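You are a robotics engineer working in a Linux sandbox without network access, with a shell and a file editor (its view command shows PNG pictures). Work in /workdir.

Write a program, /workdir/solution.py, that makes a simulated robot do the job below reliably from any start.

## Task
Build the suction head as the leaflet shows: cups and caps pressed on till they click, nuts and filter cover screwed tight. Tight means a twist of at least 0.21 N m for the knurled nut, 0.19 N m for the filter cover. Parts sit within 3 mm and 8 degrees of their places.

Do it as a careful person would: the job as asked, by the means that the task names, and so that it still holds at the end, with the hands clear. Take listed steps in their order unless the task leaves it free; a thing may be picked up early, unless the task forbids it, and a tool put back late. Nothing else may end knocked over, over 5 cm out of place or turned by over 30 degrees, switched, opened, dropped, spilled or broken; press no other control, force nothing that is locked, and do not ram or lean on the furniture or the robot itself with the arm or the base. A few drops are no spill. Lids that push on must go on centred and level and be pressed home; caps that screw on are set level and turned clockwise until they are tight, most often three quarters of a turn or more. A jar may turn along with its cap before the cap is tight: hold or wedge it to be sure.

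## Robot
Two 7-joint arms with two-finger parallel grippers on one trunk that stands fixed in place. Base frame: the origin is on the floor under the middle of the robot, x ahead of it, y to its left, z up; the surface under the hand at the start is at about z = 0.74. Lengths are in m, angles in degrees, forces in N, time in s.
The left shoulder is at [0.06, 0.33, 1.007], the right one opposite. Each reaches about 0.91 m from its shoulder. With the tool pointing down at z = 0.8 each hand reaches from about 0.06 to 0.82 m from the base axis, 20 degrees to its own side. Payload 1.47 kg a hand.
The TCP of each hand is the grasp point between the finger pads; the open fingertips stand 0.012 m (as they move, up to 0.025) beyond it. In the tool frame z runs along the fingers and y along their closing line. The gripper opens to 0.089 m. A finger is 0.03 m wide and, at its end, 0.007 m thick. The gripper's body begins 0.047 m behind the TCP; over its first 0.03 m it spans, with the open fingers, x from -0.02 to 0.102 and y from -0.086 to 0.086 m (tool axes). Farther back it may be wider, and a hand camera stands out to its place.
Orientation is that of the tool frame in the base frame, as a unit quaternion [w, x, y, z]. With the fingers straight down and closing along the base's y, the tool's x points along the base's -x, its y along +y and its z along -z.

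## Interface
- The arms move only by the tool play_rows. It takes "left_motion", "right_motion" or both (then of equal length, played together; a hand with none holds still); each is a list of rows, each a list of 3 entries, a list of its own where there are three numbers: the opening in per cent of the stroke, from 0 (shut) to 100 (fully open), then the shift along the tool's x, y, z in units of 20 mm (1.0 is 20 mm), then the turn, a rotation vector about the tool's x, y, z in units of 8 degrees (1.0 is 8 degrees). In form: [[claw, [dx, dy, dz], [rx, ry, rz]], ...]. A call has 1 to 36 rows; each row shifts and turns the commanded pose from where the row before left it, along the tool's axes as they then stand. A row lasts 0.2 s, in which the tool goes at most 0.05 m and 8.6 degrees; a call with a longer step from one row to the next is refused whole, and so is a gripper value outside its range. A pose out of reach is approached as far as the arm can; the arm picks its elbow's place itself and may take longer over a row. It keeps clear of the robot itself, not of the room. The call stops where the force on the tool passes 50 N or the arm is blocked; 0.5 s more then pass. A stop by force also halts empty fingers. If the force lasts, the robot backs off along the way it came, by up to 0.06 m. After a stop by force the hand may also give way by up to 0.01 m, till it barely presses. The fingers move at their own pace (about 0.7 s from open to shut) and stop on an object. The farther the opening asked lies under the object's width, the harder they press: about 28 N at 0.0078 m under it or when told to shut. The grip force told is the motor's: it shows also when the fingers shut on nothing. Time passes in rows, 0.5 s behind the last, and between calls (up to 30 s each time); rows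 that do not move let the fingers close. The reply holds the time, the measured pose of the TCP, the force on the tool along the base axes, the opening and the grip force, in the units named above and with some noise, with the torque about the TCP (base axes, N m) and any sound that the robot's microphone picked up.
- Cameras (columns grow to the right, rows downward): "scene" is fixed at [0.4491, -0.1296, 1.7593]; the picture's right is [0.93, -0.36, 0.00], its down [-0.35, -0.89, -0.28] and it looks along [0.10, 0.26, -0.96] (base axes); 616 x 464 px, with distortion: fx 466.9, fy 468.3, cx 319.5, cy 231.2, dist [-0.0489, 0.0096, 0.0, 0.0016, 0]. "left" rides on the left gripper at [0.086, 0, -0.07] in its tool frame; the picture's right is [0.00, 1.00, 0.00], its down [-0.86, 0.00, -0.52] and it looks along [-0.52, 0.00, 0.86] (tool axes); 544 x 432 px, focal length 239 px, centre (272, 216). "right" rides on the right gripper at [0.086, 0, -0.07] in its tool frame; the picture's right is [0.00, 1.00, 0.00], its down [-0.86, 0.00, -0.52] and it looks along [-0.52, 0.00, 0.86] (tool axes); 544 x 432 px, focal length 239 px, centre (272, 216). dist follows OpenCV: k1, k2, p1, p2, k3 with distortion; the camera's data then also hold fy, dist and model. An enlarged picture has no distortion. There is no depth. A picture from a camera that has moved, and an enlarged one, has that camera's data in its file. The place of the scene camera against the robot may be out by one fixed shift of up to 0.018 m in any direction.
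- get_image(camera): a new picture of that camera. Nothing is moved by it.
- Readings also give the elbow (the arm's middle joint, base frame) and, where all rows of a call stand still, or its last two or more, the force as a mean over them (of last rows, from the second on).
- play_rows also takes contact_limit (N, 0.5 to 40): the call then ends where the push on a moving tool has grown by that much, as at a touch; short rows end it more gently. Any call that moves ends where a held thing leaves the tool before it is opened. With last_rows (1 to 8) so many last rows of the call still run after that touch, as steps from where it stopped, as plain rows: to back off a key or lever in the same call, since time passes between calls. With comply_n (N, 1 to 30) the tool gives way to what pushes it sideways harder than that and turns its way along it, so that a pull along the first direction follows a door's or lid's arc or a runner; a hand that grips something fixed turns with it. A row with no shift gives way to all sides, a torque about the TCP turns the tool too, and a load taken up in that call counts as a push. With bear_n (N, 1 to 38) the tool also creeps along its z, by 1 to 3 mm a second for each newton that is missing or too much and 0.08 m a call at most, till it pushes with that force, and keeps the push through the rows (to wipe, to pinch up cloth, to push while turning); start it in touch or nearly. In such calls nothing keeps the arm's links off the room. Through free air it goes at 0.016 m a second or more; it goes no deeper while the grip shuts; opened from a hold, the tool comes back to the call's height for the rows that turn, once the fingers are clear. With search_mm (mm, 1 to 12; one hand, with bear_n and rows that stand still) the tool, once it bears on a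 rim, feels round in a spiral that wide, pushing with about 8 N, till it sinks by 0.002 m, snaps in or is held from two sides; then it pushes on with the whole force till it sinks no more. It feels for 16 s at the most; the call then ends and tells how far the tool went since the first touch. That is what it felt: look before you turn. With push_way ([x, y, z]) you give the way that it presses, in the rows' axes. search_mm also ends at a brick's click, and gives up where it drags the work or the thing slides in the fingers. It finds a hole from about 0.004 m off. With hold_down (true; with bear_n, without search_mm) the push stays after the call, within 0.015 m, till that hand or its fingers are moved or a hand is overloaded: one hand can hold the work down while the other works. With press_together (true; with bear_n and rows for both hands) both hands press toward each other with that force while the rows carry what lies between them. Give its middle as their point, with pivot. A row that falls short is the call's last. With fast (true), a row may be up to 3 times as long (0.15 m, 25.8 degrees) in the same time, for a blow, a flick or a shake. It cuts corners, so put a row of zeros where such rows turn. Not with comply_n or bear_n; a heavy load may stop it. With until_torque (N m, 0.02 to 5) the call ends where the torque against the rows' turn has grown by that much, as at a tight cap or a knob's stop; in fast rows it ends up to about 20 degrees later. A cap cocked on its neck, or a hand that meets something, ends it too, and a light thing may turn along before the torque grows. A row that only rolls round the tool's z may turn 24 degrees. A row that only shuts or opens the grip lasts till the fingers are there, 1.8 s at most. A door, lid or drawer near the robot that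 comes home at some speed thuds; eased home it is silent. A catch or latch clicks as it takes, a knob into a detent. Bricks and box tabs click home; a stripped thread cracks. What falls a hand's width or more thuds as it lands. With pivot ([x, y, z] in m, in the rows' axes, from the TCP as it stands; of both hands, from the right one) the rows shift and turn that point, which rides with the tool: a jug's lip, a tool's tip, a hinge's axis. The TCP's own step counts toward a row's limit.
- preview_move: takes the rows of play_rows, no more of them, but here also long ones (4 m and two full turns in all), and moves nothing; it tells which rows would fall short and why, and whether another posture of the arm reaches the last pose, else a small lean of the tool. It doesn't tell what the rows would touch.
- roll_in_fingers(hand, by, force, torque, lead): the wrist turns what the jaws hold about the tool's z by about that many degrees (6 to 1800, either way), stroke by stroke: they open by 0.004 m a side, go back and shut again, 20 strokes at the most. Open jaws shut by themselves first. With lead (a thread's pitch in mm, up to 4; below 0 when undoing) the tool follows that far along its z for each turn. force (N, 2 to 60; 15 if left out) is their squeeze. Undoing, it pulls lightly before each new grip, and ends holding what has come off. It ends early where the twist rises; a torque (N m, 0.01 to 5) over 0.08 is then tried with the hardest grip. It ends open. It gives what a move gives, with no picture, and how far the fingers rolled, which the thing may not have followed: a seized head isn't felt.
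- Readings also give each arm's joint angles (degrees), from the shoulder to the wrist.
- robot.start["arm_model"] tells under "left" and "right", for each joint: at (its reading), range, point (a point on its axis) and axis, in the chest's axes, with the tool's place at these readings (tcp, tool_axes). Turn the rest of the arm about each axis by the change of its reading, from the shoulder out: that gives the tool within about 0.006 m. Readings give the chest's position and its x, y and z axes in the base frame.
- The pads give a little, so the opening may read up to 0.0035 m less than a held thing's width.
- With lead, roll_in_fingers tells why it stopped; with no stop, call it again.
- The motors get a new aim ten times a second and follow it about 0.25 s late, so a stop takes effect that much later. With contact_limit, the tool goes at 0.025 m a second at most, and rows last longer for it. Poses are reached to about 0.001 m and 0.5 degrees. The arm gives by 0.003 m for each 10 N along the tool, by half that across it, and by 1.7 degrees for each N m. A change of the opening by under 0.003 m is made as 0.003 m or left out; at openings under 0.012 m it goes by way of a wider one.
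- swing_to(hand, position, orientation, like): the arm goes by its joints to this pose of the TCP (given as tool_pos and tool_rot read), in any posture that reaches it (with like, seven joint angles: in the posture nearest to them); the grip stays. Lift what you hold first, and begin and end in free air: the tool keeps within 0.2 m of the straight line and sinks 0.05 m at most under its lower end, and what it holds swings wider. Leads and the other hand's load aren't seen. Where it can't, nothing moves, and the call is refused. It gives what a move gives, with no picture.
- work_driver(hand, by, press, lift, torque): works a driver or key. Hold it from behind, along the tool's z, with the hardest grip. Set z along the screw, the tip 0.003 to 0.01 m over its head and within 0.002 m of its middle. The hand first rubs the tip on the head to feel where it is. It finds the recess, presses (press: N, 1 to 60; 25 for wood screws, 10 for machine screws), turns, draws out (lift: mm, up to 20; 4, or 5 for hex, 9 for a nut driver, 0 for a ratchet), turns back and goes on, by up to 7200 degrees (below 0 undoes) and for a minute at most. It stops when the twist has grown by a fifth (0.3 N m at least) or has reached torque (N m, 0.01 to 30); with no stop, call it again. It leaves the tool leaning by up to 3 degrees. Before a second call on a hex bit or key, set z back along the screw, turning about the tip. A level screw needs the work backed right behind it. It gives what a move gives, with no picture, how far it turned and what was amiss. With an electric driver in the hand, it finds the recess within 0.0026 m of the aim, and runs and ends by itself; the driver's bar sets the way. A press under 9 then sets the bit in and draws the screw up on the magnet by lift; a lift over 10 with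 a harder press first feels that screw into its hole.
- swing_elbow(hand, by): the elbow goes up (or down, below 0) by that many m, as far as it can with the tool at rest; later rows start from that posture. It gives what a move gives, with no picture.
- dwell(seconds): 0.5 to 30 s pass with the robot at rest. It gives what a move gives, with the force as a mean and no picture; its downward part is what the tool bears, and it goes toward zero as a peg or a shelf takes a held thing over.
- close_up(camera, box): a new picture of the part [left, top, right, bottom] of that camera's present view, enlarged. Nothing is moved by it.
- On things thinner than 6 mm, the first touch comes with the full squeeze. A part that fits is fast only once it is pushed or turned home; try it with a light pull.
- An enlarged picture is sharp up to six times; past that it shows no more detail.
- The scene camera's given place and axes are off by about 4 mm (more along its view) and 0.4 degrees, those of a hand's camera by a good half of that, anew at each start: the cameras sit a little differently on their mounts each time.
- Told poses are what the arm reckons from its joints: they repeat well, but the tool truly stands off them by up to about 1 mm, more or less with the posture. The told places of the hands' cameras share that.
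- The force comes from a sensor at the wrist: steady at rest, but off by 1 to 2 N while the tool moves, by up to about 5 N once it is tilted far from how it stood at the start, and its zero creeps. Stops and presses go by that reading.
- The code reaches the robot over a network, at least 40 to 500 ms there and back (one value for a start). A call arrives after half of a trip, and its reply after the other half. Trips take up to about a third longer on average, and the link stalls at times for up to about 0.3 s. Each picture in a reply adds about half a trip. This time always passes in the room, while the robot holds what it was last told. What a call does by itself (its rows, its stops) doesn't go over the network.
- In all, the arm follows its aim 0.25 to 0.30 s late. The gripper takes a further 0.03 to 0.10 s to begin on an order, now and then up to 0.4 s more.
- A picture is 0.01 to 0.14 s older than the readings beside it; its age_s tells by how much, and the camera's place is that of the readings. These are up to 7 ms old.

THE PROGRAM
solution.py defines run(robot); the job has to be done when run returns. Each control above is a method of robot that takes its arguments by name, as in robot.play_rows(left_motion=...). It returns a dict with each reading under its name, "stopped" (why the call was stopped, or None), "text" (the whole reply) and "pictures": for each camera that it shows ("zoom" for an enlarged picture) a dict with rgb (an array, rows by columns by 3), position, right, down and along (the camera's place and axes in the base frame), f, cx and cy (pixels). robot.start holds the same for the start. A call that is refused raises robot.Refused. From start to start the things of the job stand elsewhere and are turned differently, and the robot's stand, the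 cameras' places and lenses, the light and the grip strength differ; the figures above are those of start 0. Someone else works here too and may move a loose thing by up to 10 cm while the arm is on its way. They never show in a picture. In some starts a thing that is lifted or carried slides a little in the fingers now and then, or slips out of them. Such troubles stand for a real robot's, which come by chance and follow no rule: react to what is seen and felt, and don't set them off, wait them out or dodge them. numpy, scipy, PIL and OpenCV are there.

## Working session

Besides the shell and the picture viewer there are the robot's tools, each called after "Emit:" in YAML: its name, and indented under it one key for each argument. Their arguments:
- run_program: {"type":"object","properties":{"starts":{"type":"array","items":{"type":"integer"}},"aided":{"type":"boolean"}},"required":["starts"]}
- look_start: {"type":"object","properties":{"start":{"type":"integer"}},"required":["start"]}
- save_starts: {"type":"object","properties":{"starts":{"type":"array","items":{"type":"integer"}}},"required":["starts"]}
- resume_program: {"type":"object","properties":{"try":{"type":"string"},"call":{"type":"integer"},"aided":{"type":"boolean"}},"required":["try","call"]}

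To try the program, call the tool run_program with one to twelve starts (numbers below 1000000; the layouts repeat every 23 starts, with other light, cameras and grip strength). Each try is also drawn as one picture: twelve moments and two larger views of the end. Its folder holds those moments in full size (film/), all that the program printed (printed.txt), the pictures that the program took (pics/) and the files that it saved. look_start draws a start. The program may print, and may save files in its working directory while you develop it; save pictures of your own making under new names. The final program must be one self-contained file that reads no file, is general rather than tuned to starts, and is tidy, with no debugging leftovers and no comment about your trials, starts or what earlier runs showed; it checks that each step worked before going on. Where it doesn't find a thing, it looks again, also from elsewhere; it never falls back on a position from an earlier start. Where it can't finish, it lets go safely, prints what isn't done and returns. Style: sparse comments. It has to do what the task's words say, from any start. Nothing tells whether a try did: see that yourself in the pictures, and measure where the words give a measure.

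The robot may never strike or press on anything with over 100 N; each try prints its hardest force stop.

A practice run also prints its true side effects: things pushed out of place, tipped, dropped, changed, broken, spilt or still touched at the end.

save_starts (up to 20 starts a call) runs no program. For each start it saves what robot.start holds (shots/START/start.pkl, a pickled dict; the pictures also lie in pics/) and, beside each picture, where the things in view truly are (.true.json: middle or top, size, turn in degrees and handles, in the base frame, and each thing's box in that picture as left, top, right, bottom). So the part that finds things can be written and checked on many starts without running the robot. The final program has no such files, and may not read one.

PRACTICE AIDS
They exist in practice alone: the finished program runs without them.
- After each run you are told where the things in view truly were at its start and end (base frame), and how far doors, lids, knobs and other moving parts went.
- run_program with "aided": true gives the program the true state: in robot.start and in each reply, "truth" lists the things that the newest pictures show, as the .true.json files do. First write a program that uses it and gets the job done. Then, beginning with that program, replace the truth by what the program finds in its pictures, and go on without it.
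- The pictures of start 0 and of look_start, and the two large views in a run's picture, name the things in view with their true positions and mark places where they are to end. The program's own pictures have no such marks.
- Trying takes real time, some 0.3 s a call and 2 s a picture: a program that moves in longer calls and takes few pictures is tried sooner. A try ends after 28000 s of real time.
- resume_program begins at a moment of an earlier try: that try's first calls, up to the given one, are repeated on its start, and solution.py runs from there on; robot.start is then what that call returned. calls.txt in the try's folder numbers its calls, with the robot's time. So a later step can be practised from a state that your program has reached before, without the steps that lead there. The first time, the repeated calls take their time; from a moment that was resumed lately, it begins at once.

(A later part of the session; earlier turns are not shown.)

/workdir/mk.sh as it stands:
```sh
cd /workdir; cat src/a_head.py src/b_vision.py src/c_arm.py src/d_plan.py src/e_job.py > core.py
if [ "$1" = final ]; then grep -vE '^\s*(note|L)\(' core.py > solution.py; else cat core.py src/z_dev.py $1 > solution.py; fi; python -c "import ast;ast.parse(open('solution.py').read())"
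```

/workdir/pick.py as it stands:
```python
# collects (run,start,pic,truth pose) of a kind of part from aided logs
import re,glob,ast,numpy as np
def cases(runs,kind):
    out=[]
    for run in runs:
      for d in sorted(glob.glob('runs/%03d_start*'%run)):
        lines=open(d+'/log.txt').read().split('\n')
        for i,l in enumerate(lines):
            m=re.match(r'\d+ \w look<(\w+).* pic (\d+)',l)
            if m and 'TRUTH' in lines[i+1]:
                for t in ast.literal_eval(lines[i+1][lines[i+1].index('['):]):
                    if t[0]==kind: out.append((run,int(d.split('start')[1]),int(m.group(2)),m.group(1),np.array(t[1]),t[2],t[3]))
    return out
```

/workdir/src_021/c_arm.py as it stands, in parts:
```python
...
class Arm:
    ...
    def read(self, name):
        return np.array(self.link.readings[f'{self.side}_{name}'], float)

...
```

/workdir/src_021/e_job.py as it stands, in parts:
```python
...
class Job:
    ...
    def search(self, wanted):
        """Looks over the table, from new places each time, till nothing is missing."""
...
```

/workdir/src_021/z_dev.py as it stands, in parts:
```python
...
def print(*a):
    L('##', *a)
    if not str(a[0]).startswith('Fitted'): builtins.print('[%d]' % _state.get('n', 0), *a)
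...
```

```bash
cd /workdir && cat src/z_dev.py h_drop.py drops.py mock.py lg2.sh
```

```text
# ---- development logging
import pickle, traceback, builtins, re, time as _time
np.set_printoptions(precision=4, suppress=True, linewidth=200)
_log = open('log.txt', 'w'); _rec = []; _state = {'pic': 2}
def L(*a): builtins.print(*a, file=_log, flush=True)
def print(*a):
    L('##', *a)
    if not str(a[0]).startswith('Fitted'): builtins.print('[%d]' % _state.get('n', 0), *a)
def note(tag, arm, view, part=None):
    _rec.append((tag, view.number, arm.side, arm.load and (arm.load.kind.name, arm.load.centre, arm.load.frame), part and (part.kind.name, part.centre, part.frame)))
_call = Link.call
def _logged(self, control, **k):
    _state['n'] = _state.get('n', 0) + 1
    try: r = _call(self, control, **k)
    except Exception as e:
        L(_state['n'], control, 'REFUSED', e); raise
    h = k.get('hand') or k.get('camera') or ('left' if 'left_motion' in k else 'right')
    who = '<'.join(f.name for f in [f for f in traceback.extract_stack()[-2:-9:-1] if not f.name.startswith('_')][:4])
    if 'left_tool_pos' in r:
        ex = [l[:110] for l in r['text'].split('\n') if not re.match(r'(time_s|left_|right_|chest|.* joints allow)', l)]
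        L(_state['n'], 't%.0f' % r['time_s'], h[0], who, np.array(r[h + '_tool_pos']), 'F', r[h + '_ft_force'], 'Tz', r[h + '_torque'][2], 'g', r[h + '_finger_gap'], r[h + '_finger_force'],
          np.round(r[h + '_joint angles']).astype(int).tolist() if control != 'play_rows' else '', ex or '')
    else:
        _state['pic'] += 1; L(_state['n'], h[0], who, 'pic', _state['pic'])
    return r
Link.call = _logged
_vi = View.__init__
def _vinit(self, picture, camera, tool, gap):
    _vi(self, picture, camera, tool, gap); self.number = _state['pic']
    _rec.append(('view', self.number, 'left' if camera is _state['job'].arms[0].camera else 'right', tool, gap))
View.__init__ = _vinit
def _desc(p): return '%s %s up%.1f d%.1f' % (p.kind.name.split()[-1], p.centre, p.frame[2, 2], p.doubt * 1e3)
_up = Bench.update
def _update(self, view, *a, **k):
    s = _up(self, view, *a, **k); L('  seen in', view.number, '; '.join(map(_desc, s)), 'missing', [k.name for k in self.missing()]); return s
Bench.update = _update
_ch = Job.choose
def _choose(self, seat):
    t = _time.process_time(); g, d = _ch(self, seat)
    L('  plan', g and (g.arm.side, _desc(g.part), g.p, 'toolz', g.R[:, 2].round(2), 'cost %.1f' % g.cost), d, '%.1fs' % (_time.process_time() - t)); return g, d
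Job.choose = _choose
_ji = Job.__init__
def _jinit(self, robot): _state['job'] = self; _ji(self, robot)
Job.__init__ = _jinit
_run = run
def run(robot):
    try: _run(robot)
    except Exception: L(traceback.format_exc()); builtins.print(traceback.format_exc()[-900:])
    j = _state['job']
    pickle.dump(dict(rec=_rec, cams={a.side: (a.camera.mount, a.camera.wood, a.plate and (a.plate.xy, a.plate.yaw)) for a in j.arms}, leaflet=j.bench.leaflet and j.bench.leaflet.ends), open('rec.pkl', 'wb'))
    for a in j.arms: L(a.side, a.camera.mount, a.plate)

# ---- development only: in aided tries, let parts fall to practise the recovery
_swing = Arm.swing
_H = dict(on=False, rng=None, dropped=set(), truth=None, p=0.6)
def _truth(tag, kind=None):
    t = _H['truth'] or []
    L('  TRUTH', tag, [(x['name'].split()[-1], np.round(x['centre'], 4).tolist(), x.get('turn', x.get('yaw')), x.get('tilt')) for x in t if kind is None or x['name'] == kind.name])
_call2 = Link.call
def _call3(self, control, **k):
    r = _call2(self, control, **k)
    if r.get('truth'): 
        _H['truth'] = r['truth']
        if _H.get('kind'): _truth('pic', _H['kind'])
    return r
Link.call = _call3
def _dswing(self, p, R, q):
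    j = _state['job']; key = len(j.todo)
    if _H['on'] and self.load is not None and key not in _H['dropped'] and _H['rng'].random() < _H['p']:
        _H['dropped'].add(key)
        f = _H['rng'].uniform(0.3, 1.0); q0 = self.read('joint angles'); qm = q0 + f * (q - q0)
        if _swing(self, *self.chain.forward(qm)[:2], qm):
            print('DROP %s at %s' % (self.load.kind.name, self.load.moved(*self.pose).centre))
            _H['kind'] = self.load.kind
            self.grip(min(self.load.kind.width + 0.012, STROKE)); self.grip(0); self.check_load()
    return _swing(self, p, R, q)
Arm.swing = _dswing
_fill = Job.fill
def _dfill(self, seat):
    try: return _fill(self, seat)
    except GiveUp as e:
        if not _H['on']: raise
        print('FAILED', e); self.bench.fitted.append(replace(seat.part(self.bench.plate), centre=np.array([2., 2, 0.8])))
        return True
    finally: _H['kind'] = None
Job.fill = _dfill
_run2 = run
def run(robot):
    _H['on'] = bool(robot.start.get('truth'))
    _H['rng'] = np.random.default_rng(int(robot.start['pictures']['left']['rgb'].sum()) % 100000)
    _run2(robot)
import re,sys,glob,ast
import numpy as np
for d in sorted(glob.glob('runs/%03d_start*'%int(sys.argv[1]))):
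    lines=open(d+'/log.txt').read().split('\n'); n=0; cur=None
    plate=re.findall(r'Plate\(xy=array\(\[(.*?)\]\)',lines[-2]+lines[-3]); plate=np.array([float(x) for x in plate[0].split(',')])
    for i,l in enumerate(lines):
        m=re.match(r'(\d+) ',l)
        if m: n=int(m.group(1))
        if l.startswith('## DROP'):
            at=np.array([float(x) for x in re.search(r'\[(.*)\]',l).group(1).split()]); cur=dict(n=n,at=at,k=l.split()[3],t=None,ev=[],seen=0)
        elif cur:
            if 'TRUTH' in l and cur['seen']<2 and 'pic' in lines[i-1] and 'look' in lines[i-1]:
                t=ast.literal_eval(l[l.index('['):]); cur['seen']+=1
                t=[x for x in t if not (x[3]==0 and x[1][2]>0.7885)] or t
                cur['t']=min(t,key=lambda x:np.linalg.norm(np.array(x[1][:2])-cur['at'][:2])-(0.3 if x[3] else 0)) if t else None
            if l.startswith('##'):
                cur['ev'].append(l)
                if re.match('## (Fitted|FAILED|Stopping)',l):
                    t=cur['t']; e=cur['ev']
                    print(d[9:],cur['n'],cur['k'],t and (np.round((np.array(t[1][:2])-plate)*1e3).astype(int).tolist(),t[1][2],t[2],t[3]),'->',n,l[3:11],'setbacks',sum('Setback' in x for x in e),'notthere',sum('not where' in x for x in e)); cur=None
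import sys,time,copy,builtins
from mont import *
from truth import truth
exec(open('core.py').read())
np.set_printoptions(precision=3,suppress=True,linewidth=170)
PL=pickle.load(open('plates.pkl','rb'))
class Fake:
    class Refused(Exception): pass
    def __init__(s,k):
        s.start=start(k); s.r=dict(s.start); s.ch={h:Chain(s.start,h) for h in('left','right')}; s.t=0; s.ev=[]; s.width=None
        s.P={h:(np.array(s.r[h+'_tool_pos']),facing(0)) for h in s.ch}
    def put(s,h,p,R,q=None):
        q=q if q is not None else s.ch[h].solve(p,R,np.array(s.r[h+'_joint angles']))
        if q is None: s.ev.append('IK!%s'%p); q=s.r[h+'_joint angles']
        s.P[h]=p,R; s.r=dict(s.r); s.r.update({h+'_tool_pos':p,h+'_tool_rot':Rotation.from_matrix(R).as_quat(scalar_first=True),h+'_joint angles':q,'stopped':None,'text':'heard: snap twist'}); return s.r
    def swing_to(s,hand,position,orientation,like):
        s.t+=1.2+np.abs(np.array(like)-s.r[hand+'_joint angles']).max()/50
        return s.put(hand,np.array(position),Rotation.from_quat(orientation,scalar_first=True).as_matrix(),np.array(like))
    def play_rows(s,left_motion=None,right_motion=None,**k):
        h='left' if left_motion else 'right'; p,R=s.P[h]
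        for c,d,w in left_motion or right_motion: p=p+R@np.array(d)*.02; R=R@Rotation.from_rotvec(np.radians(w)*8).as_matrix(); s.t+=.2
        s.t+=.8; g=c/100*STROKE; r=s.put(h,p,R); held=s.width is not None and g<s.width
        r[h+'_finger_gap']=s.width if held else g; r[h+'_finger_force']=28*held; r[h+'_torque']=[0,0,.3*held]; r['text']=''
        if s.ev and s.ev[-1]=='press': r['text']='heard: snap'
        return r
    def roll_in_fingers(s,hand,by,**k):
        s.t+=by/16; r=s.put(hand,*s.P[hand]); r['fingers rolled']=by; r[hand+'_torque']=[0,0,0]; r[hand+'_finger_gap']=.07; return r
def L(*a): pass
def note(*a): pass
def sim(k,jitter=0):
    F=Fake(k); J=Job(F); names={x.name:x for x in KINDS}; rng=np.random.default_rng(k)
    def gb():
        B=J.bench; B.plate=Plate(np.array(PL[k%23]),0.)
        for a in J.arms: a.plate=B.plate
        lf=np.array([B.plate.xy[0]+.25,B.plate.xy[1],TABLE]); yaw=0
        for t in truth(k):
            if t['name'] in names:
                kd=names[t['name']]; y=t['turn'] if 'turn' in t else t['yaw']
                B.loose.append(resting(kd,t['centre'],y+90 if kd is BAR else y,90 if kd is CAP else 0,TABLE))
            else:
                yaw=(t['turn'] if 'turn' in t else t['yaw'])+90; lf=np.array([*t['centre'][:2],TABLE])-about('z',yaw)[:,0]*.092
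        B.leaflet=Leaflet(lf+np.outer([-.22,.22],about('z',yaw)[:,1])); B.is_table=lambda xy:True
        B.update=lambda v,*a:list(B.loose); B.missing=lambda:[]
        for a in J.arms: J.park(a)
    J.get_bearings=gb; J.has_slid=lambda a:False; J.is_on=lambda *a:True; globals()["share_seen"]=lambda *a:1; J.search=lambda w:None
    for a in J.arms: a.look=lambda *x:None
    tk=J.take
    def take(g):
        F.width=np.ptp(g.load.points()[:,1]); F.ev.append('%s%s%d%s'%(g.part.kind.name.split()[-1],g.arm.side[0].upper(),round(np.degrees(np.arccos(min(1,-g.R[2,2]))))*(1 if g.R[2,0]>=0 else -1),'(%.0f k%.0f s%.0f)'%(g.cost,np.degrees(np.arcsin(min(1,abs(g.part.seen_from(g.p,g.R).frame[1,2])))),1e3*abs(g.load.centre[0])) if g.cost>4 else '')); tk(g)
    J.take=take; pr=J.press
    def press(*a): F.ev.append('press'); pr(*a); F.ev.remove('press'); return True
    J.press=press; ins=J.insert
    def insert(p,s): F.ev[-1]+='*'+('(%.0f)'%p.cost if p.cost>3 else ''); ins(p,s)
    J.insert=insert
    globals()['print']=lambda *a:F.ev.append(a[0]) if not a[0].startswith(('Fitted','The kn','The fil')) else None
    t=time.time()
    try: J.build()
    except GiveUp as e: F.ev.append('GIVEUP %s'%e)
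    builtins.print(k,'cpu%.0f sim%.0f'%(time.time()-t,F.t),' '.join(F.ev)[:420],flush=True)
if __name__=='__main__':
    for k in map(int,sys.argv[1:]): sim(k)
# usage: lg2.sh run start from to [width]: log without repeated truth lines and dull calls
sh /workdir/lg.sh $1 $2 $3 $4 ${5:-200} | grep -v "look<.*F \[" | awk '/TRUTH/{if($0==t)next; t=$0} {print}' | grep -v "move<go\|move<twist\|move<lift"
```

View /workdir/view/bad_nut.png

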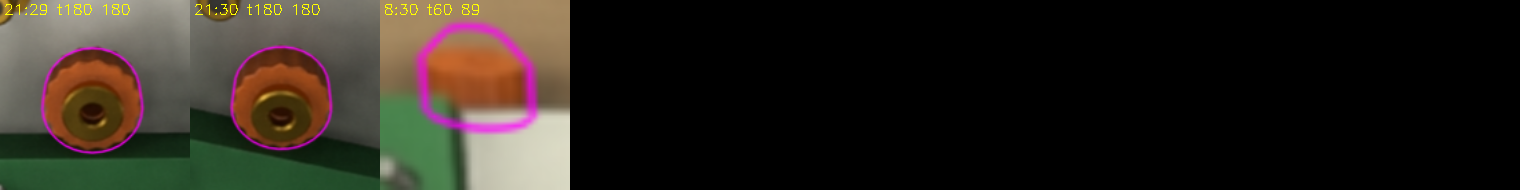

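```bash
cd /workdir && cat t_all.py && sh mk.sh && for k in cap cup cover filter bar; do echo == $k; timeout 250 python t_all.py $k 21 2>&1 | tail -15; done
```

```text
# checks identification against the truth in aided runs: t_all.py kind run...
from rep import *
from pick import cases
import sys,collections
def shown(R,v,kd,P):
    best=None
    for kind,o,over in find_patches(v,R.plate[v.side],R.leaflet,[],kd):
        if kind is kd and np.linalg.norm(o.middle-v.project(P))*v.scale(P)<0.5*kd.width:
            ps=[p for p in (identify(o,kd,f) for f in [TABLE]*int(not over)+[PLATE_TOP]) if p and not(p.astray and R.plate[v.side].outside(p.centre))]
            if ps: return min(ps,key=lambda p:p.doubt),o
            best=None,o
    return best or (None,None)
if __name__=='__main__':
    name=sys.argv[1]; kd=next(k for k in KINDS if k.name.endswith(name)); RR={}; cnt=collections.Counter(); bad=[]; per=collections.Counter()
    for run,st,n,who,P,yaw,tilt in cases(map(int,sys.argv[2:]),name):
        if who in('has_slid','is_on') or P[2]>PLATE_TOP+0.03 or (tilt<5 and PLATE_TOP+kd.height/2+0.003<P[2]): continue
        R=RR.get((run,st)) or Run(run,st); RR[run,st]=R; v=R.view(n); uv=v.project(P); r=0.6*kd.width/v.scale(P)
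        if not(r<uv[0]<v.shape[1]-r and r<uv[1]<v.shape[0]-r) or v.scale(P)>0.0014 or v.sample(v.fingers(),P): continue
        near=v.scale(P)<0.0006; key=(st,tuple(P.round(2)),near); per[key]+=1
        if per[key]>5: continue
        p,o=shown(R,v,kd,P); t=p and np.degrees(np.arccos(p.frame[2,2].clip(-1,1)))
        res='none' if p is None else 'ok' if (abs(t-tilt)<20 or not kd.sided and abs(180-t-tilt)<20) and np.linalg.norm(p.centre-P)<(0.003 if near else 0.008) else 'WRONG'
        cnt[int(round(tilt/30)*30),'plate' if P[2]>0.775 else 'table','near' if near else 'far',res]+=1
        if res!='ok' and (near or res=='WRONG'):
            im=draw(v,[p] if p else []); a=cv2.resize(crop(v,im,P,int(0.9*max(kd.width,kd.height,0.03)/v.scale(P)),1),(190,190)); cv2.putText(a,'%d:%d t%d %s'%(st,n,tilt,'-' if p is None else int(t)),(3,14),0,.5,(255,255,0)); bad.append(a)
    for k in sorted(cnt): print(k,cnt[k])
    if bad: save('view/bad.png',mont(bad[:24],8))
== cap
(0, 'plate', 'far', 'ok') 1
(0, 'plate', 'near', 'ok') 1
(0, 'table', 'near', 'ok') 6
(90, 'table', 'far', 'ok') 4
(90, 'table', 'near', 'ok') 4
== cup
(0, 'table', 'far', 'ok') 2
(0, 'table', 'near', 'ok') 7
(60, 'table', 'near', 'ok') 1
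(90, 'plate', 'far', 'none') 5
(90, 'plate', 'near', 'none') 5
(90, 'table', 'far', 'ok') 5
(90, 'table', 'near', 'ok') 4
(180, 'plate', 'far', 'ok') 1
(180, 'plate', 'near', 'ok') 1
(180, 'table', 'far', 'ok') 1
(180, 'table', 'near', 'ok') 1
== cover
== filter
(0, 'plate', 'far', 'ok') 1
(0, 'plate', 'near', 'ok') 1
(90, 'table', 'far', 'ok') 1
(90, 'table', 'near', 'ok') 1
(180, 'table', 'near', 'ok') 1
== bar
(0, 'table', 'far', 'none') 1
(0, 'table', 'far', 'ok') 2
(0, 'table', 'near', 'ok') 3
(90, 'plate', 'far', 'none') 5
(90, 'plate', 'near', 'none') 5
(90, 'table', 'far', 'none') 4
(90, 'table', 'far', 'ok') 1
(90, 'table', 'near', 'none') 6
(180, 'table', 'far', 'ok') 1
(180, 'table', 'near', 'ok') 2
```

View /workdir/view/bad.png

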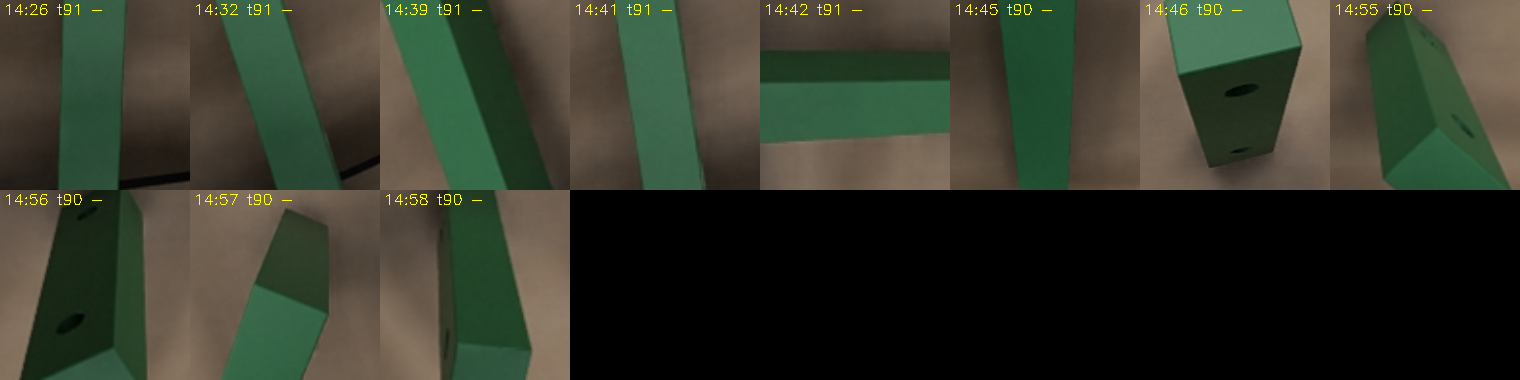

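```bash
cd /workdir && python drops.py 21; cat pick.py; cat rep.py
```

```text
start14 62 bar ([99, 43], 0.772, -10.0, 91) -> 484 FAILED t setbacks 8 notthere 4
start14 494 nut ([-41, 231], 0.748, -172.0, 180) -> 762 Fitted:  setbacks 2 notthere 0
start14 1609 cap ([-271, -28], 0.748, 140.0, 89) -> 1668 Fitted:  setbacks 2 notthere 0
start14 1695 ring ([86, 52], 0.746, -94.0, 0) -> 1721 Fitted:  setbacks 1 notthere 0
start14 1783 ring ([-130, 161], 0.746, -93.0, 0) -> 1812 Fitted:  setbacks 1 notthere 0
start14 1853 cup ([-29, -27], 0.795, -174.0, 180) -> 1907 Fitted:  setbacks 1 notthere 0
start14 1920 cup ([-259, -50], 0.757, 156.0, 180) -> 1989 Fitted:  setbacks 1 notthere 0
start14 2000 cup ([-135, -120], 0.754, 160.0, 82) -> 2048 Fitted:  setbacks 1 notthere 0
start14 2058 filter ([-47, -264], 0.751, 93.0, 90) -> 2105 Fitted:  setbacks 1 notthere 0
start18 66 bar ([-5, 236], 0.748, -93.0, 0) -> 91 Fitted:  setbacks 1 notthere 0
start18 114 nut ([212, 209], 0.754, 176.0, 90) -> 171 Fitted:  setbacks 1 notthere 0
start18 488 nut ([15, 250], 0.748, 168.0, 180) -> 724 Stopping setbacks 1 notthere 0
start2 61 bar ([-93, 70], 0.748, -147.0, 0) -> 92 Fitted:  setbacks 1 notthere 0
start2 159 cap ([-244, -205], 0.748, -54.0, 89) -> 217 Fitted:  setbacks 1 notthere 0
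start2 229 cap ([-196, -78], 0.748, -84.0, 89) -> 310 Fitted:  setbacks 3 notthere 0
start2 320 ring ([118, -46], 0.749, -138.0, 90) -> 373 Fitted:  setbacks 2 notthere 0
start2 384 ring ([-110, -10], 0.749, 180.0, 90) -> 416 Fitted:  setbacks 1 notthere 0
start2 428 ring ([-110, -10], 0.749, 180.0, 90) -> 605 FAILED t setbacks 8 notthere 0
start2 1170 cup ([147, -216], 0.754, 77.0, 82) -> 1590 Fitted:  setbacks 1 notthere 8
start2 2387 cup ([-150, -134], 0.754, 10.0, 82) -> 2433 Fitted:  setbacks 1 notthere 0
start2 2443 filter ([-29, -170], 0.795, 69.0, 0) -> 2470 Fitted:  setbacks 1 notthere 0
start21 60 bar ([65, 214], 0.748, -161.0, 0) -> 86 Fitted:  setbacks 1 notthere 0
start21 102 nut ([6, 93], 0.786, -164.0, 180) -> 246 Stopping setbacks 1 notthere 0
start5 86 nut ([-110, 396], 0.748, -172.0, 180) -> 123 Fitted:  setbacks 1 notthere 0
start5 136 nut ([-81, 227], 0.754, 19.0, 90) -> 340 Stopping setbacks 2 notthere 2
start8 63 bar ([-52, 164], 0.748, -98.0, 180) -> 106 Fitted:  setbacks 1 notthere 0
start8 116 nut ([65, 110], 0.753, 22.0, 60) -> 156 Fitted:  setbacks 1 notthere 0
start8 259 cap ([-39, 221], 0.748, 141.0, 90) -> 292 Fitted:  setbacks 1 notthere 0
start8 338 cap ([-19, 127], 0.807, 114.0, 0) -> 548 Fitted:  setbacks 5 notthere 3
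start8 559 ring ([66, 171], 0.746, 108.0, 0) -> 587 Fitted:  setbacks 1 notthere 0
start8 645 ring ([23, 38], 0.784, 97.0, 0) -> 711 FAILED t setbacks 7 notthere 0
start8 748 cup ([-89, -5], 0.757, -19.0, 0) -> 785 Fitted:  setbacks 1 notthere 0
start8 828 cup ([-32, -223], 0.757, 68.0, 0) -> 865 Fitted:  setbacks 1 notthere 0
# collects (run,start,pic,truth pose) of a kind of part from aided logs
import re,glob,ast,numpy as np
def cases(runs,kind):
    out=[]
    for run in runs:
      for d in sorted(glob.glob('runs/%03d_start*'%run)):
        lines=open(d+'/log.txt').read().split('\n')
        for i,l in enumerate(lines):
            m=re.match(r'\d+ \w look<(\w+).* pic (\d+)',l)
            if m and 'TRUTH' in lines[i+1]:
                for t in ast.literal_eval(lines[i+1][lines[i+1].index('['):]):
                    if t[0]==kind: out.append((run,int(d.split('start')[1]),int(m.group(2)),m.group(1),np.array(t[1]),t[2],t[3]))
    return out
from mont import *
exec(open('/workdir/src/a_head.py').read()+open('/workdir/src/b_vision.py').read())
np.set_printoptions(precision=4,suppress=True,linewidth=170)
KN={k.name:k for k in KINDS}
class Run:
    def __init__(s,run,st):
        s.d=f'/workdir/runs/{run:03d}_start{st}'; s.R=pickle.load(open(s.d+'/rec.pkl','rb')); s.files=sorted(glob.glob(s.d+'/pics/*.png'),key=lambda f:(int(f.split('/')[-1].split('_')[0]),f))
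        s.cam={}; s.plate={}
        for h,(m,w,p) in s.R['cams'].items():
            c=Camera(); c.mount=m; c.wood=w; c.slack=.0015; s.cam[h]=c; s.plate[h]=Plate(*p)
        s.meta={r[1]:r for r in s.R['rec'] if r[0]=='view'}; s.leaflet=Leaflet(s.R['leaflet'])
        s.notes=[r for r in s.R['rec'] if r[0]!='view']
    def view(s,n):
        _,_,h,tool,gap=s.meta[n]; v=View(load(s.files[n]),s.cam[h],tool,gap); v.side=h; return v
def draw(v,parts,im=None,col=(255,0,255)):
    im=v.picture['rgb'].copy() if im is None else im
    for p in parts:
        cv2.polylines(im,[cv2.convexHull(np.rint(v.project(p.points())*16).astype(np.int32))],True,col,1,cv2.LINE_AA,4)
    return im
def crop(v,im,P,r=90,k=1.5):
    u,w=v.project(P); return cv2.resize(cv2.getRectSubPix(im,(2*r,2*r),(float(u),float(w))),None,fx=k,fy=k)
```

```bash
cd /workdir && cat > t_drift.py <<'E'
import re,glob,sys,numpy as np
for run in sys.argv[1:]:
  for d in sorted(glob.glob('runs/%03d_start*'%int(run))):
    L=open(d+'/log.txt').read().split('\n'); out=[]
    pos=lambda l:np.array([float(x) for x in re.search(r'\[(.*?)\]',l).group(1).split()])
    for i,l in enumerate(L):
        if 'feeling for it' in l:
            j=i-1
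            while 'go<insert' not in L[j]: j-=1
            k=i+1
            while not re.match('## (Fitted|Setback|Stopping)',L[k]) and k<len(L)-1: k+=1
            try: dd=(pos(L[i+1])-pos(L[j]))*1e3
            except: continue
            out.append('%s%.1f%s'%(l.split()[3][:3],np.hypot(*dd[:2]),'' if 'Fitted' in L[k] else '!'))
    print(d[5:],' '.join(out))
E
python t_drift.py 19 20 21
```

```text
019_start112 cup2.0 cup4.9
019_start113 cap2.1 cup0.4 cup2.5
019_start114 
019_start115 cap0.9 cup0.4
019_start116 cap0.6 cup0.8 cup5.2 fil0.6
019_start117 cup2.5 cup0.2 cup0.8
019_start118 
019_start119 cap0.4 cap0.4
019_start120 rin0.4 cup0.2 cup0.9
019_start121 cup1.1 cup0.5
019_start122 cup2.4 cup0.6
019_start123 cap1.1 cup1.7 cup0.6Traceback (most recent call last):
  File "/workdir/t_drift.py", line 9, in <module>
    while 'go<insert' not in L[j]: j-=1
                             ~^^^
IndexError: list index out of range
```

```bash
cd /workdir && sed -i "s/while 'go<insert' not in L\[j\]: j-=1/while j>0 and not re.search('go<(insert|fit)',L[j]): j-=1/" t_drift.py && python t_drift.py 20 21; grep -n -B6 -A12 "feeling for it" runs/019_start116/log.txt | sed -n 40,62p | cut -c1-230
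```

```text
020_start127 cup852.2 cup717.6 fil654.0
020_start131 cup760.1 cup738.7
020_start135 nut884.2 nut856.9 cap748.4 cup829.2 cup800.0 cup723.8
020_start137 nut816.1 cup760.1 cup731.5 cup653.7
020_start139 rin722.3 cup829.0 cup722.9 fil639.6
020_start141 cup715.0 cup689.6 cup610.7
021_start14 nut3.3! rin0.8 cup1.6 cup0.4 cup0.4
021_start18 nut3.0!
021_start2 rin18.9! rin6.7! rin6.9! rin6.1! rin6.9! rin6.7! rin6.4! rin6.1! cup7.3! cup2.7 cup3.8
021_start21 nut3.5!
021_start5 nut1.9!
021_start8 cup1.4
--
479-393 t891 r look<has_slid<insert<fit [0.6796 0.015  0.8776] F [0.2, 0.3, -1.0] Tz -0.01 g 0.0221 27.6 [29, 50, 1, 59, -1, 65, 0] 
480-394 r look<has_slid<insert<fit pic 58
481-  slide suction cup 0.7
482-395 t893 r play<move<go<insert [0.6789 0.0148 0.8484] F [0.2, 0.4, -0.9] Tz -0.02 g 0.0301 28.8  
483-396 t895 r play<move<feel<insert [0.679  0.0146 0.8397] F [0.2, 0.3, -1.2] Tz 0.0 g 0.032 27.8  ['stopped in row 5 (right hand): the force on the tool changed by as much as was asked; the commanded pose now l']
484-397 t896 r play<move<feel<insert [0.6792 0.0149 0.8401] F [-0.1, 0.4, -0.9] Tz 0.0 g 0.032 27.3  ['stopped in row 4 (right hand): the force on the tool changed by as much as was asked; the commanded pose now l']
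485:## The suction cup has not found its seat; feeling for it.
486-398 t914 r play<bear<insert<fit [0.6749 0.0115 0.8305] F [5.1, 5.9, 6.0] Tz 0.0 g 0.0317 27.8  ['the right tool went since the first touch: [-0.0044, -0.0032, -0.0026]']
487-399 t915 r play<grip<press<fit [0.6746 0.0114 0.8307] F [4.3, 5.4, 6.3] Tz 0.0 g 0.0317 27.5  
488-400 t916 r play<move<push_home<press [0.6745 0.0113 0.8309] F [3.7, 4.8, 8.5] Tz 0.0 g 0.0317 27.9  
489-401 t917 r play<move<push_home<press [0.6745 0.0113 0.8307] F [1.7, 3.6, 11.8] Tz 0.0 g 0.0317 27.6  
490-402 t918 r play<move<push_home<press [0.6746 0.0114 0.8302] F [0.5, 2.9, 14.4] Tz 0.0 g 0.0317 27.8  
491-403 t919 r play<move<push_home<press [0.6748 0.0112 0.8296] F [1.1, 3.3, 16.0] Tz 0.0 g 0.0317 27.9  
492-404 t920 r play<move<push_home<press [0.6752 0.011  0.8292] F [1.5, 2.7, 17.5] Tz 0.0 g 0.0317 28.2  
493-405 t921 r play<move<push_home<press [0.676  0.0101 0.8287] F [2.6, 2.3, 19.3] Tz 0.01 g 0.0317 28.0  
494-406 t922 r play<move<push_home<press [0.676  0.0099 0.8286] F [3.2, 3.2, 21.8] Tz -0.01 g 0.0317 28.2  
495-407 t923 r play<move<push_home<press [0.6752 0.0089 0.8241] F [2.1, 2.2, 19.9] Tz -0.02 g 0.0317 27.5  
496-408 t924 r play<move<push_home<press [0.6753 0.0091 0.8245] F [3.9, 2.7, 7.4] Tz -0.02 g 0.0317 27.9  
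497-409 t926 r play<grip<let_go<press [0.6753 0.0091 0.8246] F [0.1, 0.5, -0.9] Tz -0.02 g 0.0445 0.1  
--
565-465 t998 r look<has_slid<insert<fit [ 0.6508 -0.0651  0.8727] F [0.6, 0.3, -1.0] Tz -0.02 g 0.0227 27.8 [24, 40, 0, 76, 0, 64, 24] 
566-466 r look<has_slid<insert<fit pic 65
```

```bash
cd /workdir && grep -n -B7 -A3 "feeling for it" runs/020_start135/log.txt | sed -n 1,50p | cut -c1-230
```

```text
112-96 t128 l _call3<swing<_dswing<swing_over [0.6849 0.1953 0.8677] F [-0.2, 0.0, -0.2] Tz 0.0 g 0.0281 27.6 [11, 38, 2, 79, -1, 62, 13] 
113-97 t129 r _call3<look<has_slid<insert [ 0.3006 -0.6001  1.0201] F [-0.1, 0.2, -0.5] Tz 0.02 g 0.0888 0.1 [-49, -23, 0, 130, 0, 72, -48] 
114-98 l _call3<look<has_slid<insert pic 24
115-  slide knurled nut -0.2
116-99 t130 l _call3<play<move<go [0.685  0.1955 0.8431] F [-0.3, 0.0, 0.0] Tz 0.0 g 0.0281 27.9  
117-100 t132 l _call3<play<move<feel [0.6854 0.1954 0.8355] F [-0.2, -0.1, 0.0] Tz 0.0 g 0.0281 27.4  ['stopped in row 5 (left hand): the force on the tool changed by as much as was asked; the commanded pose now li']
118-101 t133 l _call3<play<move<feel [0.6853 0.1955 0.8353] F [-0.5, -0.1, -0.2] Tz 0.0 g 0.0281 27.8  ['stopped in row 3 (left hand): the force on the tool changed by as much as was asked; the commanded pose now li']
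119:## The knurled nut has not found its seat; feeling for it.
120-102 t139 l _call3<play<bear<insert [0.6844 0.1957 0.8282] F [-0.1, -0.1, 0.6] Tz 0.0 g 0.0281 28.0  ['the left tool went since the first touch: [-0.0004, 0.0001, -0.0003]', 'stopped in row 6 (left hand): it sank and bears agai
121-103 t201 l _call3<roll<screw<fit [0.6841 0.196  0.8232] F [-0.1, -0.1, 0.1] Tz 0.01 g 0.0416 0.1 [-14, 46, 36, 83, -28, 59, -163] ['fingers rolled: 1090.0', 'strokes: 7']
122-104 t261 l _call3<roll<screw<fit [0.6848 0.1962 0.8197] F [-0.1, -0.1, 0.1] Tz -0.01 g 0.0413 0.0 [-14, 47, 36, 82, -29, 60, -165] ['fingers rolled: 900.0', 'strokes: 6']
--
169-142 t335 l _call3<swing<_dswing<swing_over [0.6169 0.1948 0.8678] F [0.0, 0.1, 0.0] Tz 0.0 g 0.0281 28.5 [14, 26, 0, 100, 0, 55, 14] 
170-143 t336 r _call3<look<has_slid<insert [ 0.3007 -0.6     1.0201] F [0.0, 0.1, 0.4] Tz 0.0 g 0.0888 0.0 [-49, -23, 0, 130, 0, 72, -48] 
171-144 l _call3<look<has_slid<insert pic 28
172-  slide knurled nut -0.0
173-145 t337 l _call3<play<move<go [0.6173 0.1951 0.8427] F [0.1, 0.0, 0.0] Tz 0.01 g 0.0281 28.2  
174-146 t339 l _call3<play<move<feel [0.6176 0.195  0.8355] F [-0.2, 0.2, 0.4] Tz 0.0 g 0.0281 28.2  ['stopped in row 5 (left hand): the force on the tool changed by as much as was asked; the commanded pose now li']
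175-147 t340 l _call3<play<move<feel [0.6176 0.1949 0.8356] F [0.0, 0.2, 0.1] Tz 0.0 g 0.0281 27.7  ['stopped in row 3 (left hand): the force on the tool changed by as much as was asked; the commanded pose now li']
176:## The knurled nut has not found its seat; feeling for it.
177-148 t342 l _call3<play<bear<insert [0.6171 0.1956 0.8283] F [1.0, 0.1, 0.4] Tz 0.01 g 0.0281 27.8  ['the left tool went since the first touch: [-0.0006, 0.0005, -0.0071]', 'stopped in row 6 (left hand): it sank and bears again
178-149 t405 l _call3<roll<screw<fit [0.6172 0.1962 0.8232] F [0.2, -0.1, 0.2] Tz 0.01 g 0.0416 0.0 [-19, 35, 38, 102, -26, 52, -170] ['fingers rolled: 1100.0', 'strokes: 7']
179-150 t464 l _call3<roll<screw<fit [0.617  0.1957 0.8197] F [-0.1, -0.1, 0.4] Tz 0.01 g 0.0416 0.1 [-20, 36, 39, 101, -27, 53, -170] ['fingers rolled: 900.0', 'strokes: 6']
--
343-284 t676 l _call3<swing<_dswing<swing_over [0.6209 0.0754 0.8623] F [0.1, -0.3, 0.0] Tz 0.01 g 0.0168 27.5 [24, 34, 1, 88, -1, 59, 25] 
344-285 t677 r _call3<look<has_slid<insert [ 0.3    -0.6005  1.0196] F [0.0, 0.2, 0.0] Tz 0.0 g 0.0297 0.0 [-49, -22, 1, 130, 0, 72, -48] 
345-286 l _call3<look<has_slid<insert pic 41
346-  slide blanking cap -0.1
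347-287 t679 l _call3<play<move<go [0.62   0.0754 0.845 ] F [0.3, -0.2, 0.1] Tz 0.02 g 0.0168 27.5  
348-288 t680 l _call3<play<move<feel [0.6204 0.0744 0.8386] F [-0.1, 0.3, 0.3] Tz 0.03 g 0.0168 27.7  ['stopped in row 4 (left hand): the force on the tool changed by as much as was asked; the commanded pose now li']
349-289 t682 l _call3<play<move<feel [0.6204 0.0748 0.8381] F [0.2, 0.5, 0.2] Tz 0.03 g 0.0168 27.8  ['stopped in row 4 (left hand): the force on the tool changed by as much as was asked; the commanded pose now li']
350:## The blanking cap has not found its seat; feeling for it.
351-290 t685 l _call3<play<bear<insert [0.6205 0.0757 0.8178] F [0.9, 0.2, 0.6] Tz 0.01 g 0.0168 27.9  ['the left tool went since the first touch: [-0.0001, 0.0007, -0.0202]', 'heard: snap', 'stopped in row 6 (left hand): it sank 
352-291 t686 l _call3<play<grip<press [0.6205 0.0757 0.8178] F [-1.8, -0.3, 0.8] Tz 0.01 g 0.0168 28.0  
353-292 t687 l _call3<play<move<push_home [0.6205 0.0757 0.8178] F [-2.2, -0.5, 0.6] Tz 0.01 g 0.0168 27.9  
--
527-431 t862 l _call3<swing<_dswing<swing_over [0.6815 0.1355 0.8743] F [0.3, -0.1, -0.1] Tz 0.01 g 0.0228 27.6 [16, 41, 2, 74, -1, 65, -132] 
528-432 t863 r _call3<look<has_slid<insert [ 0.3002 -0.6002  1.0195] F [0.4, -0.5, 0.1] Tz 0.0 g 0.0297 0.0 [-49, -22, 1, 130, 0, 72, -48] 
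529-433 l _call3<look<has_slid<insert pic 56
530-  slide suction cup -0.7
531-434 t864 l _call3<play<move<go [0.6816 0.1354 0.8455] F [0.3, -0.2, 0.3] Tz 0.01 g 0.0228 28.4  
532-435 t866 l _call3<play<move<feel [0.6815 0.1354 0.8399] F [0.6, -0.1, 0.8] Tz 0.01 g 0.0228 28.2  ['stopped in row 4 (left hand): the force on the tool changed by as much as was asked; the commanded pose now li']
533-436 t867 l _call3<play<move<feel [0.6814 0.1354 0.8399] F [0.2, -0.1, 1.1] Tz 0.02 g 0.0228 27.7  ['stopped in row 3 (left hand): the force on the tool changed by as much as was asked; the commanded pose now li']
534:## The suction cup has not found its seat; feeling for it.
535-437 t875 l _call3<play<bear<insert [0.6811 0.1358 0.8295] F [-0.1, -0.1, 1.5] Tz 0.03 g 0.0333 27.8  ['the left tool went since the first touch: [-0.0008, 0.0002, -0.0103]', 'stopped in row 6 (left hand): it sank and bears aga
536-438 t876 l _call3<play<grip<press [0.6812 0.1358 0.8295] F [0.0, -0.1, 1.1] Tz 0.02 g 0.0333 28.2  
537-439 t877 l _call3<play<move<push_home [0.6815 0.1357 0.8294] F [-1.9, 0.6, 4.8] Tz 0.02 g 0.0333 27.9  
--
563-460 t899 l _call3<swing<_dswing<swing_over [0.6213 0.1368 0.8757] F [0.3, -0.4, 0.3] Tz 0.02 g 0.0215 27.5 [17, 29, 2, 93, -1, 58, -130] 
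564-461 t900 r _call3<look<has_slid<insert [ 0.3    -0.6004  1.0195] F [0.1, 0.0, 0.1] Tz 0.02 g 0.0297 0.1 [-49, -22, 1, 130, 0, 72, -48] 
```

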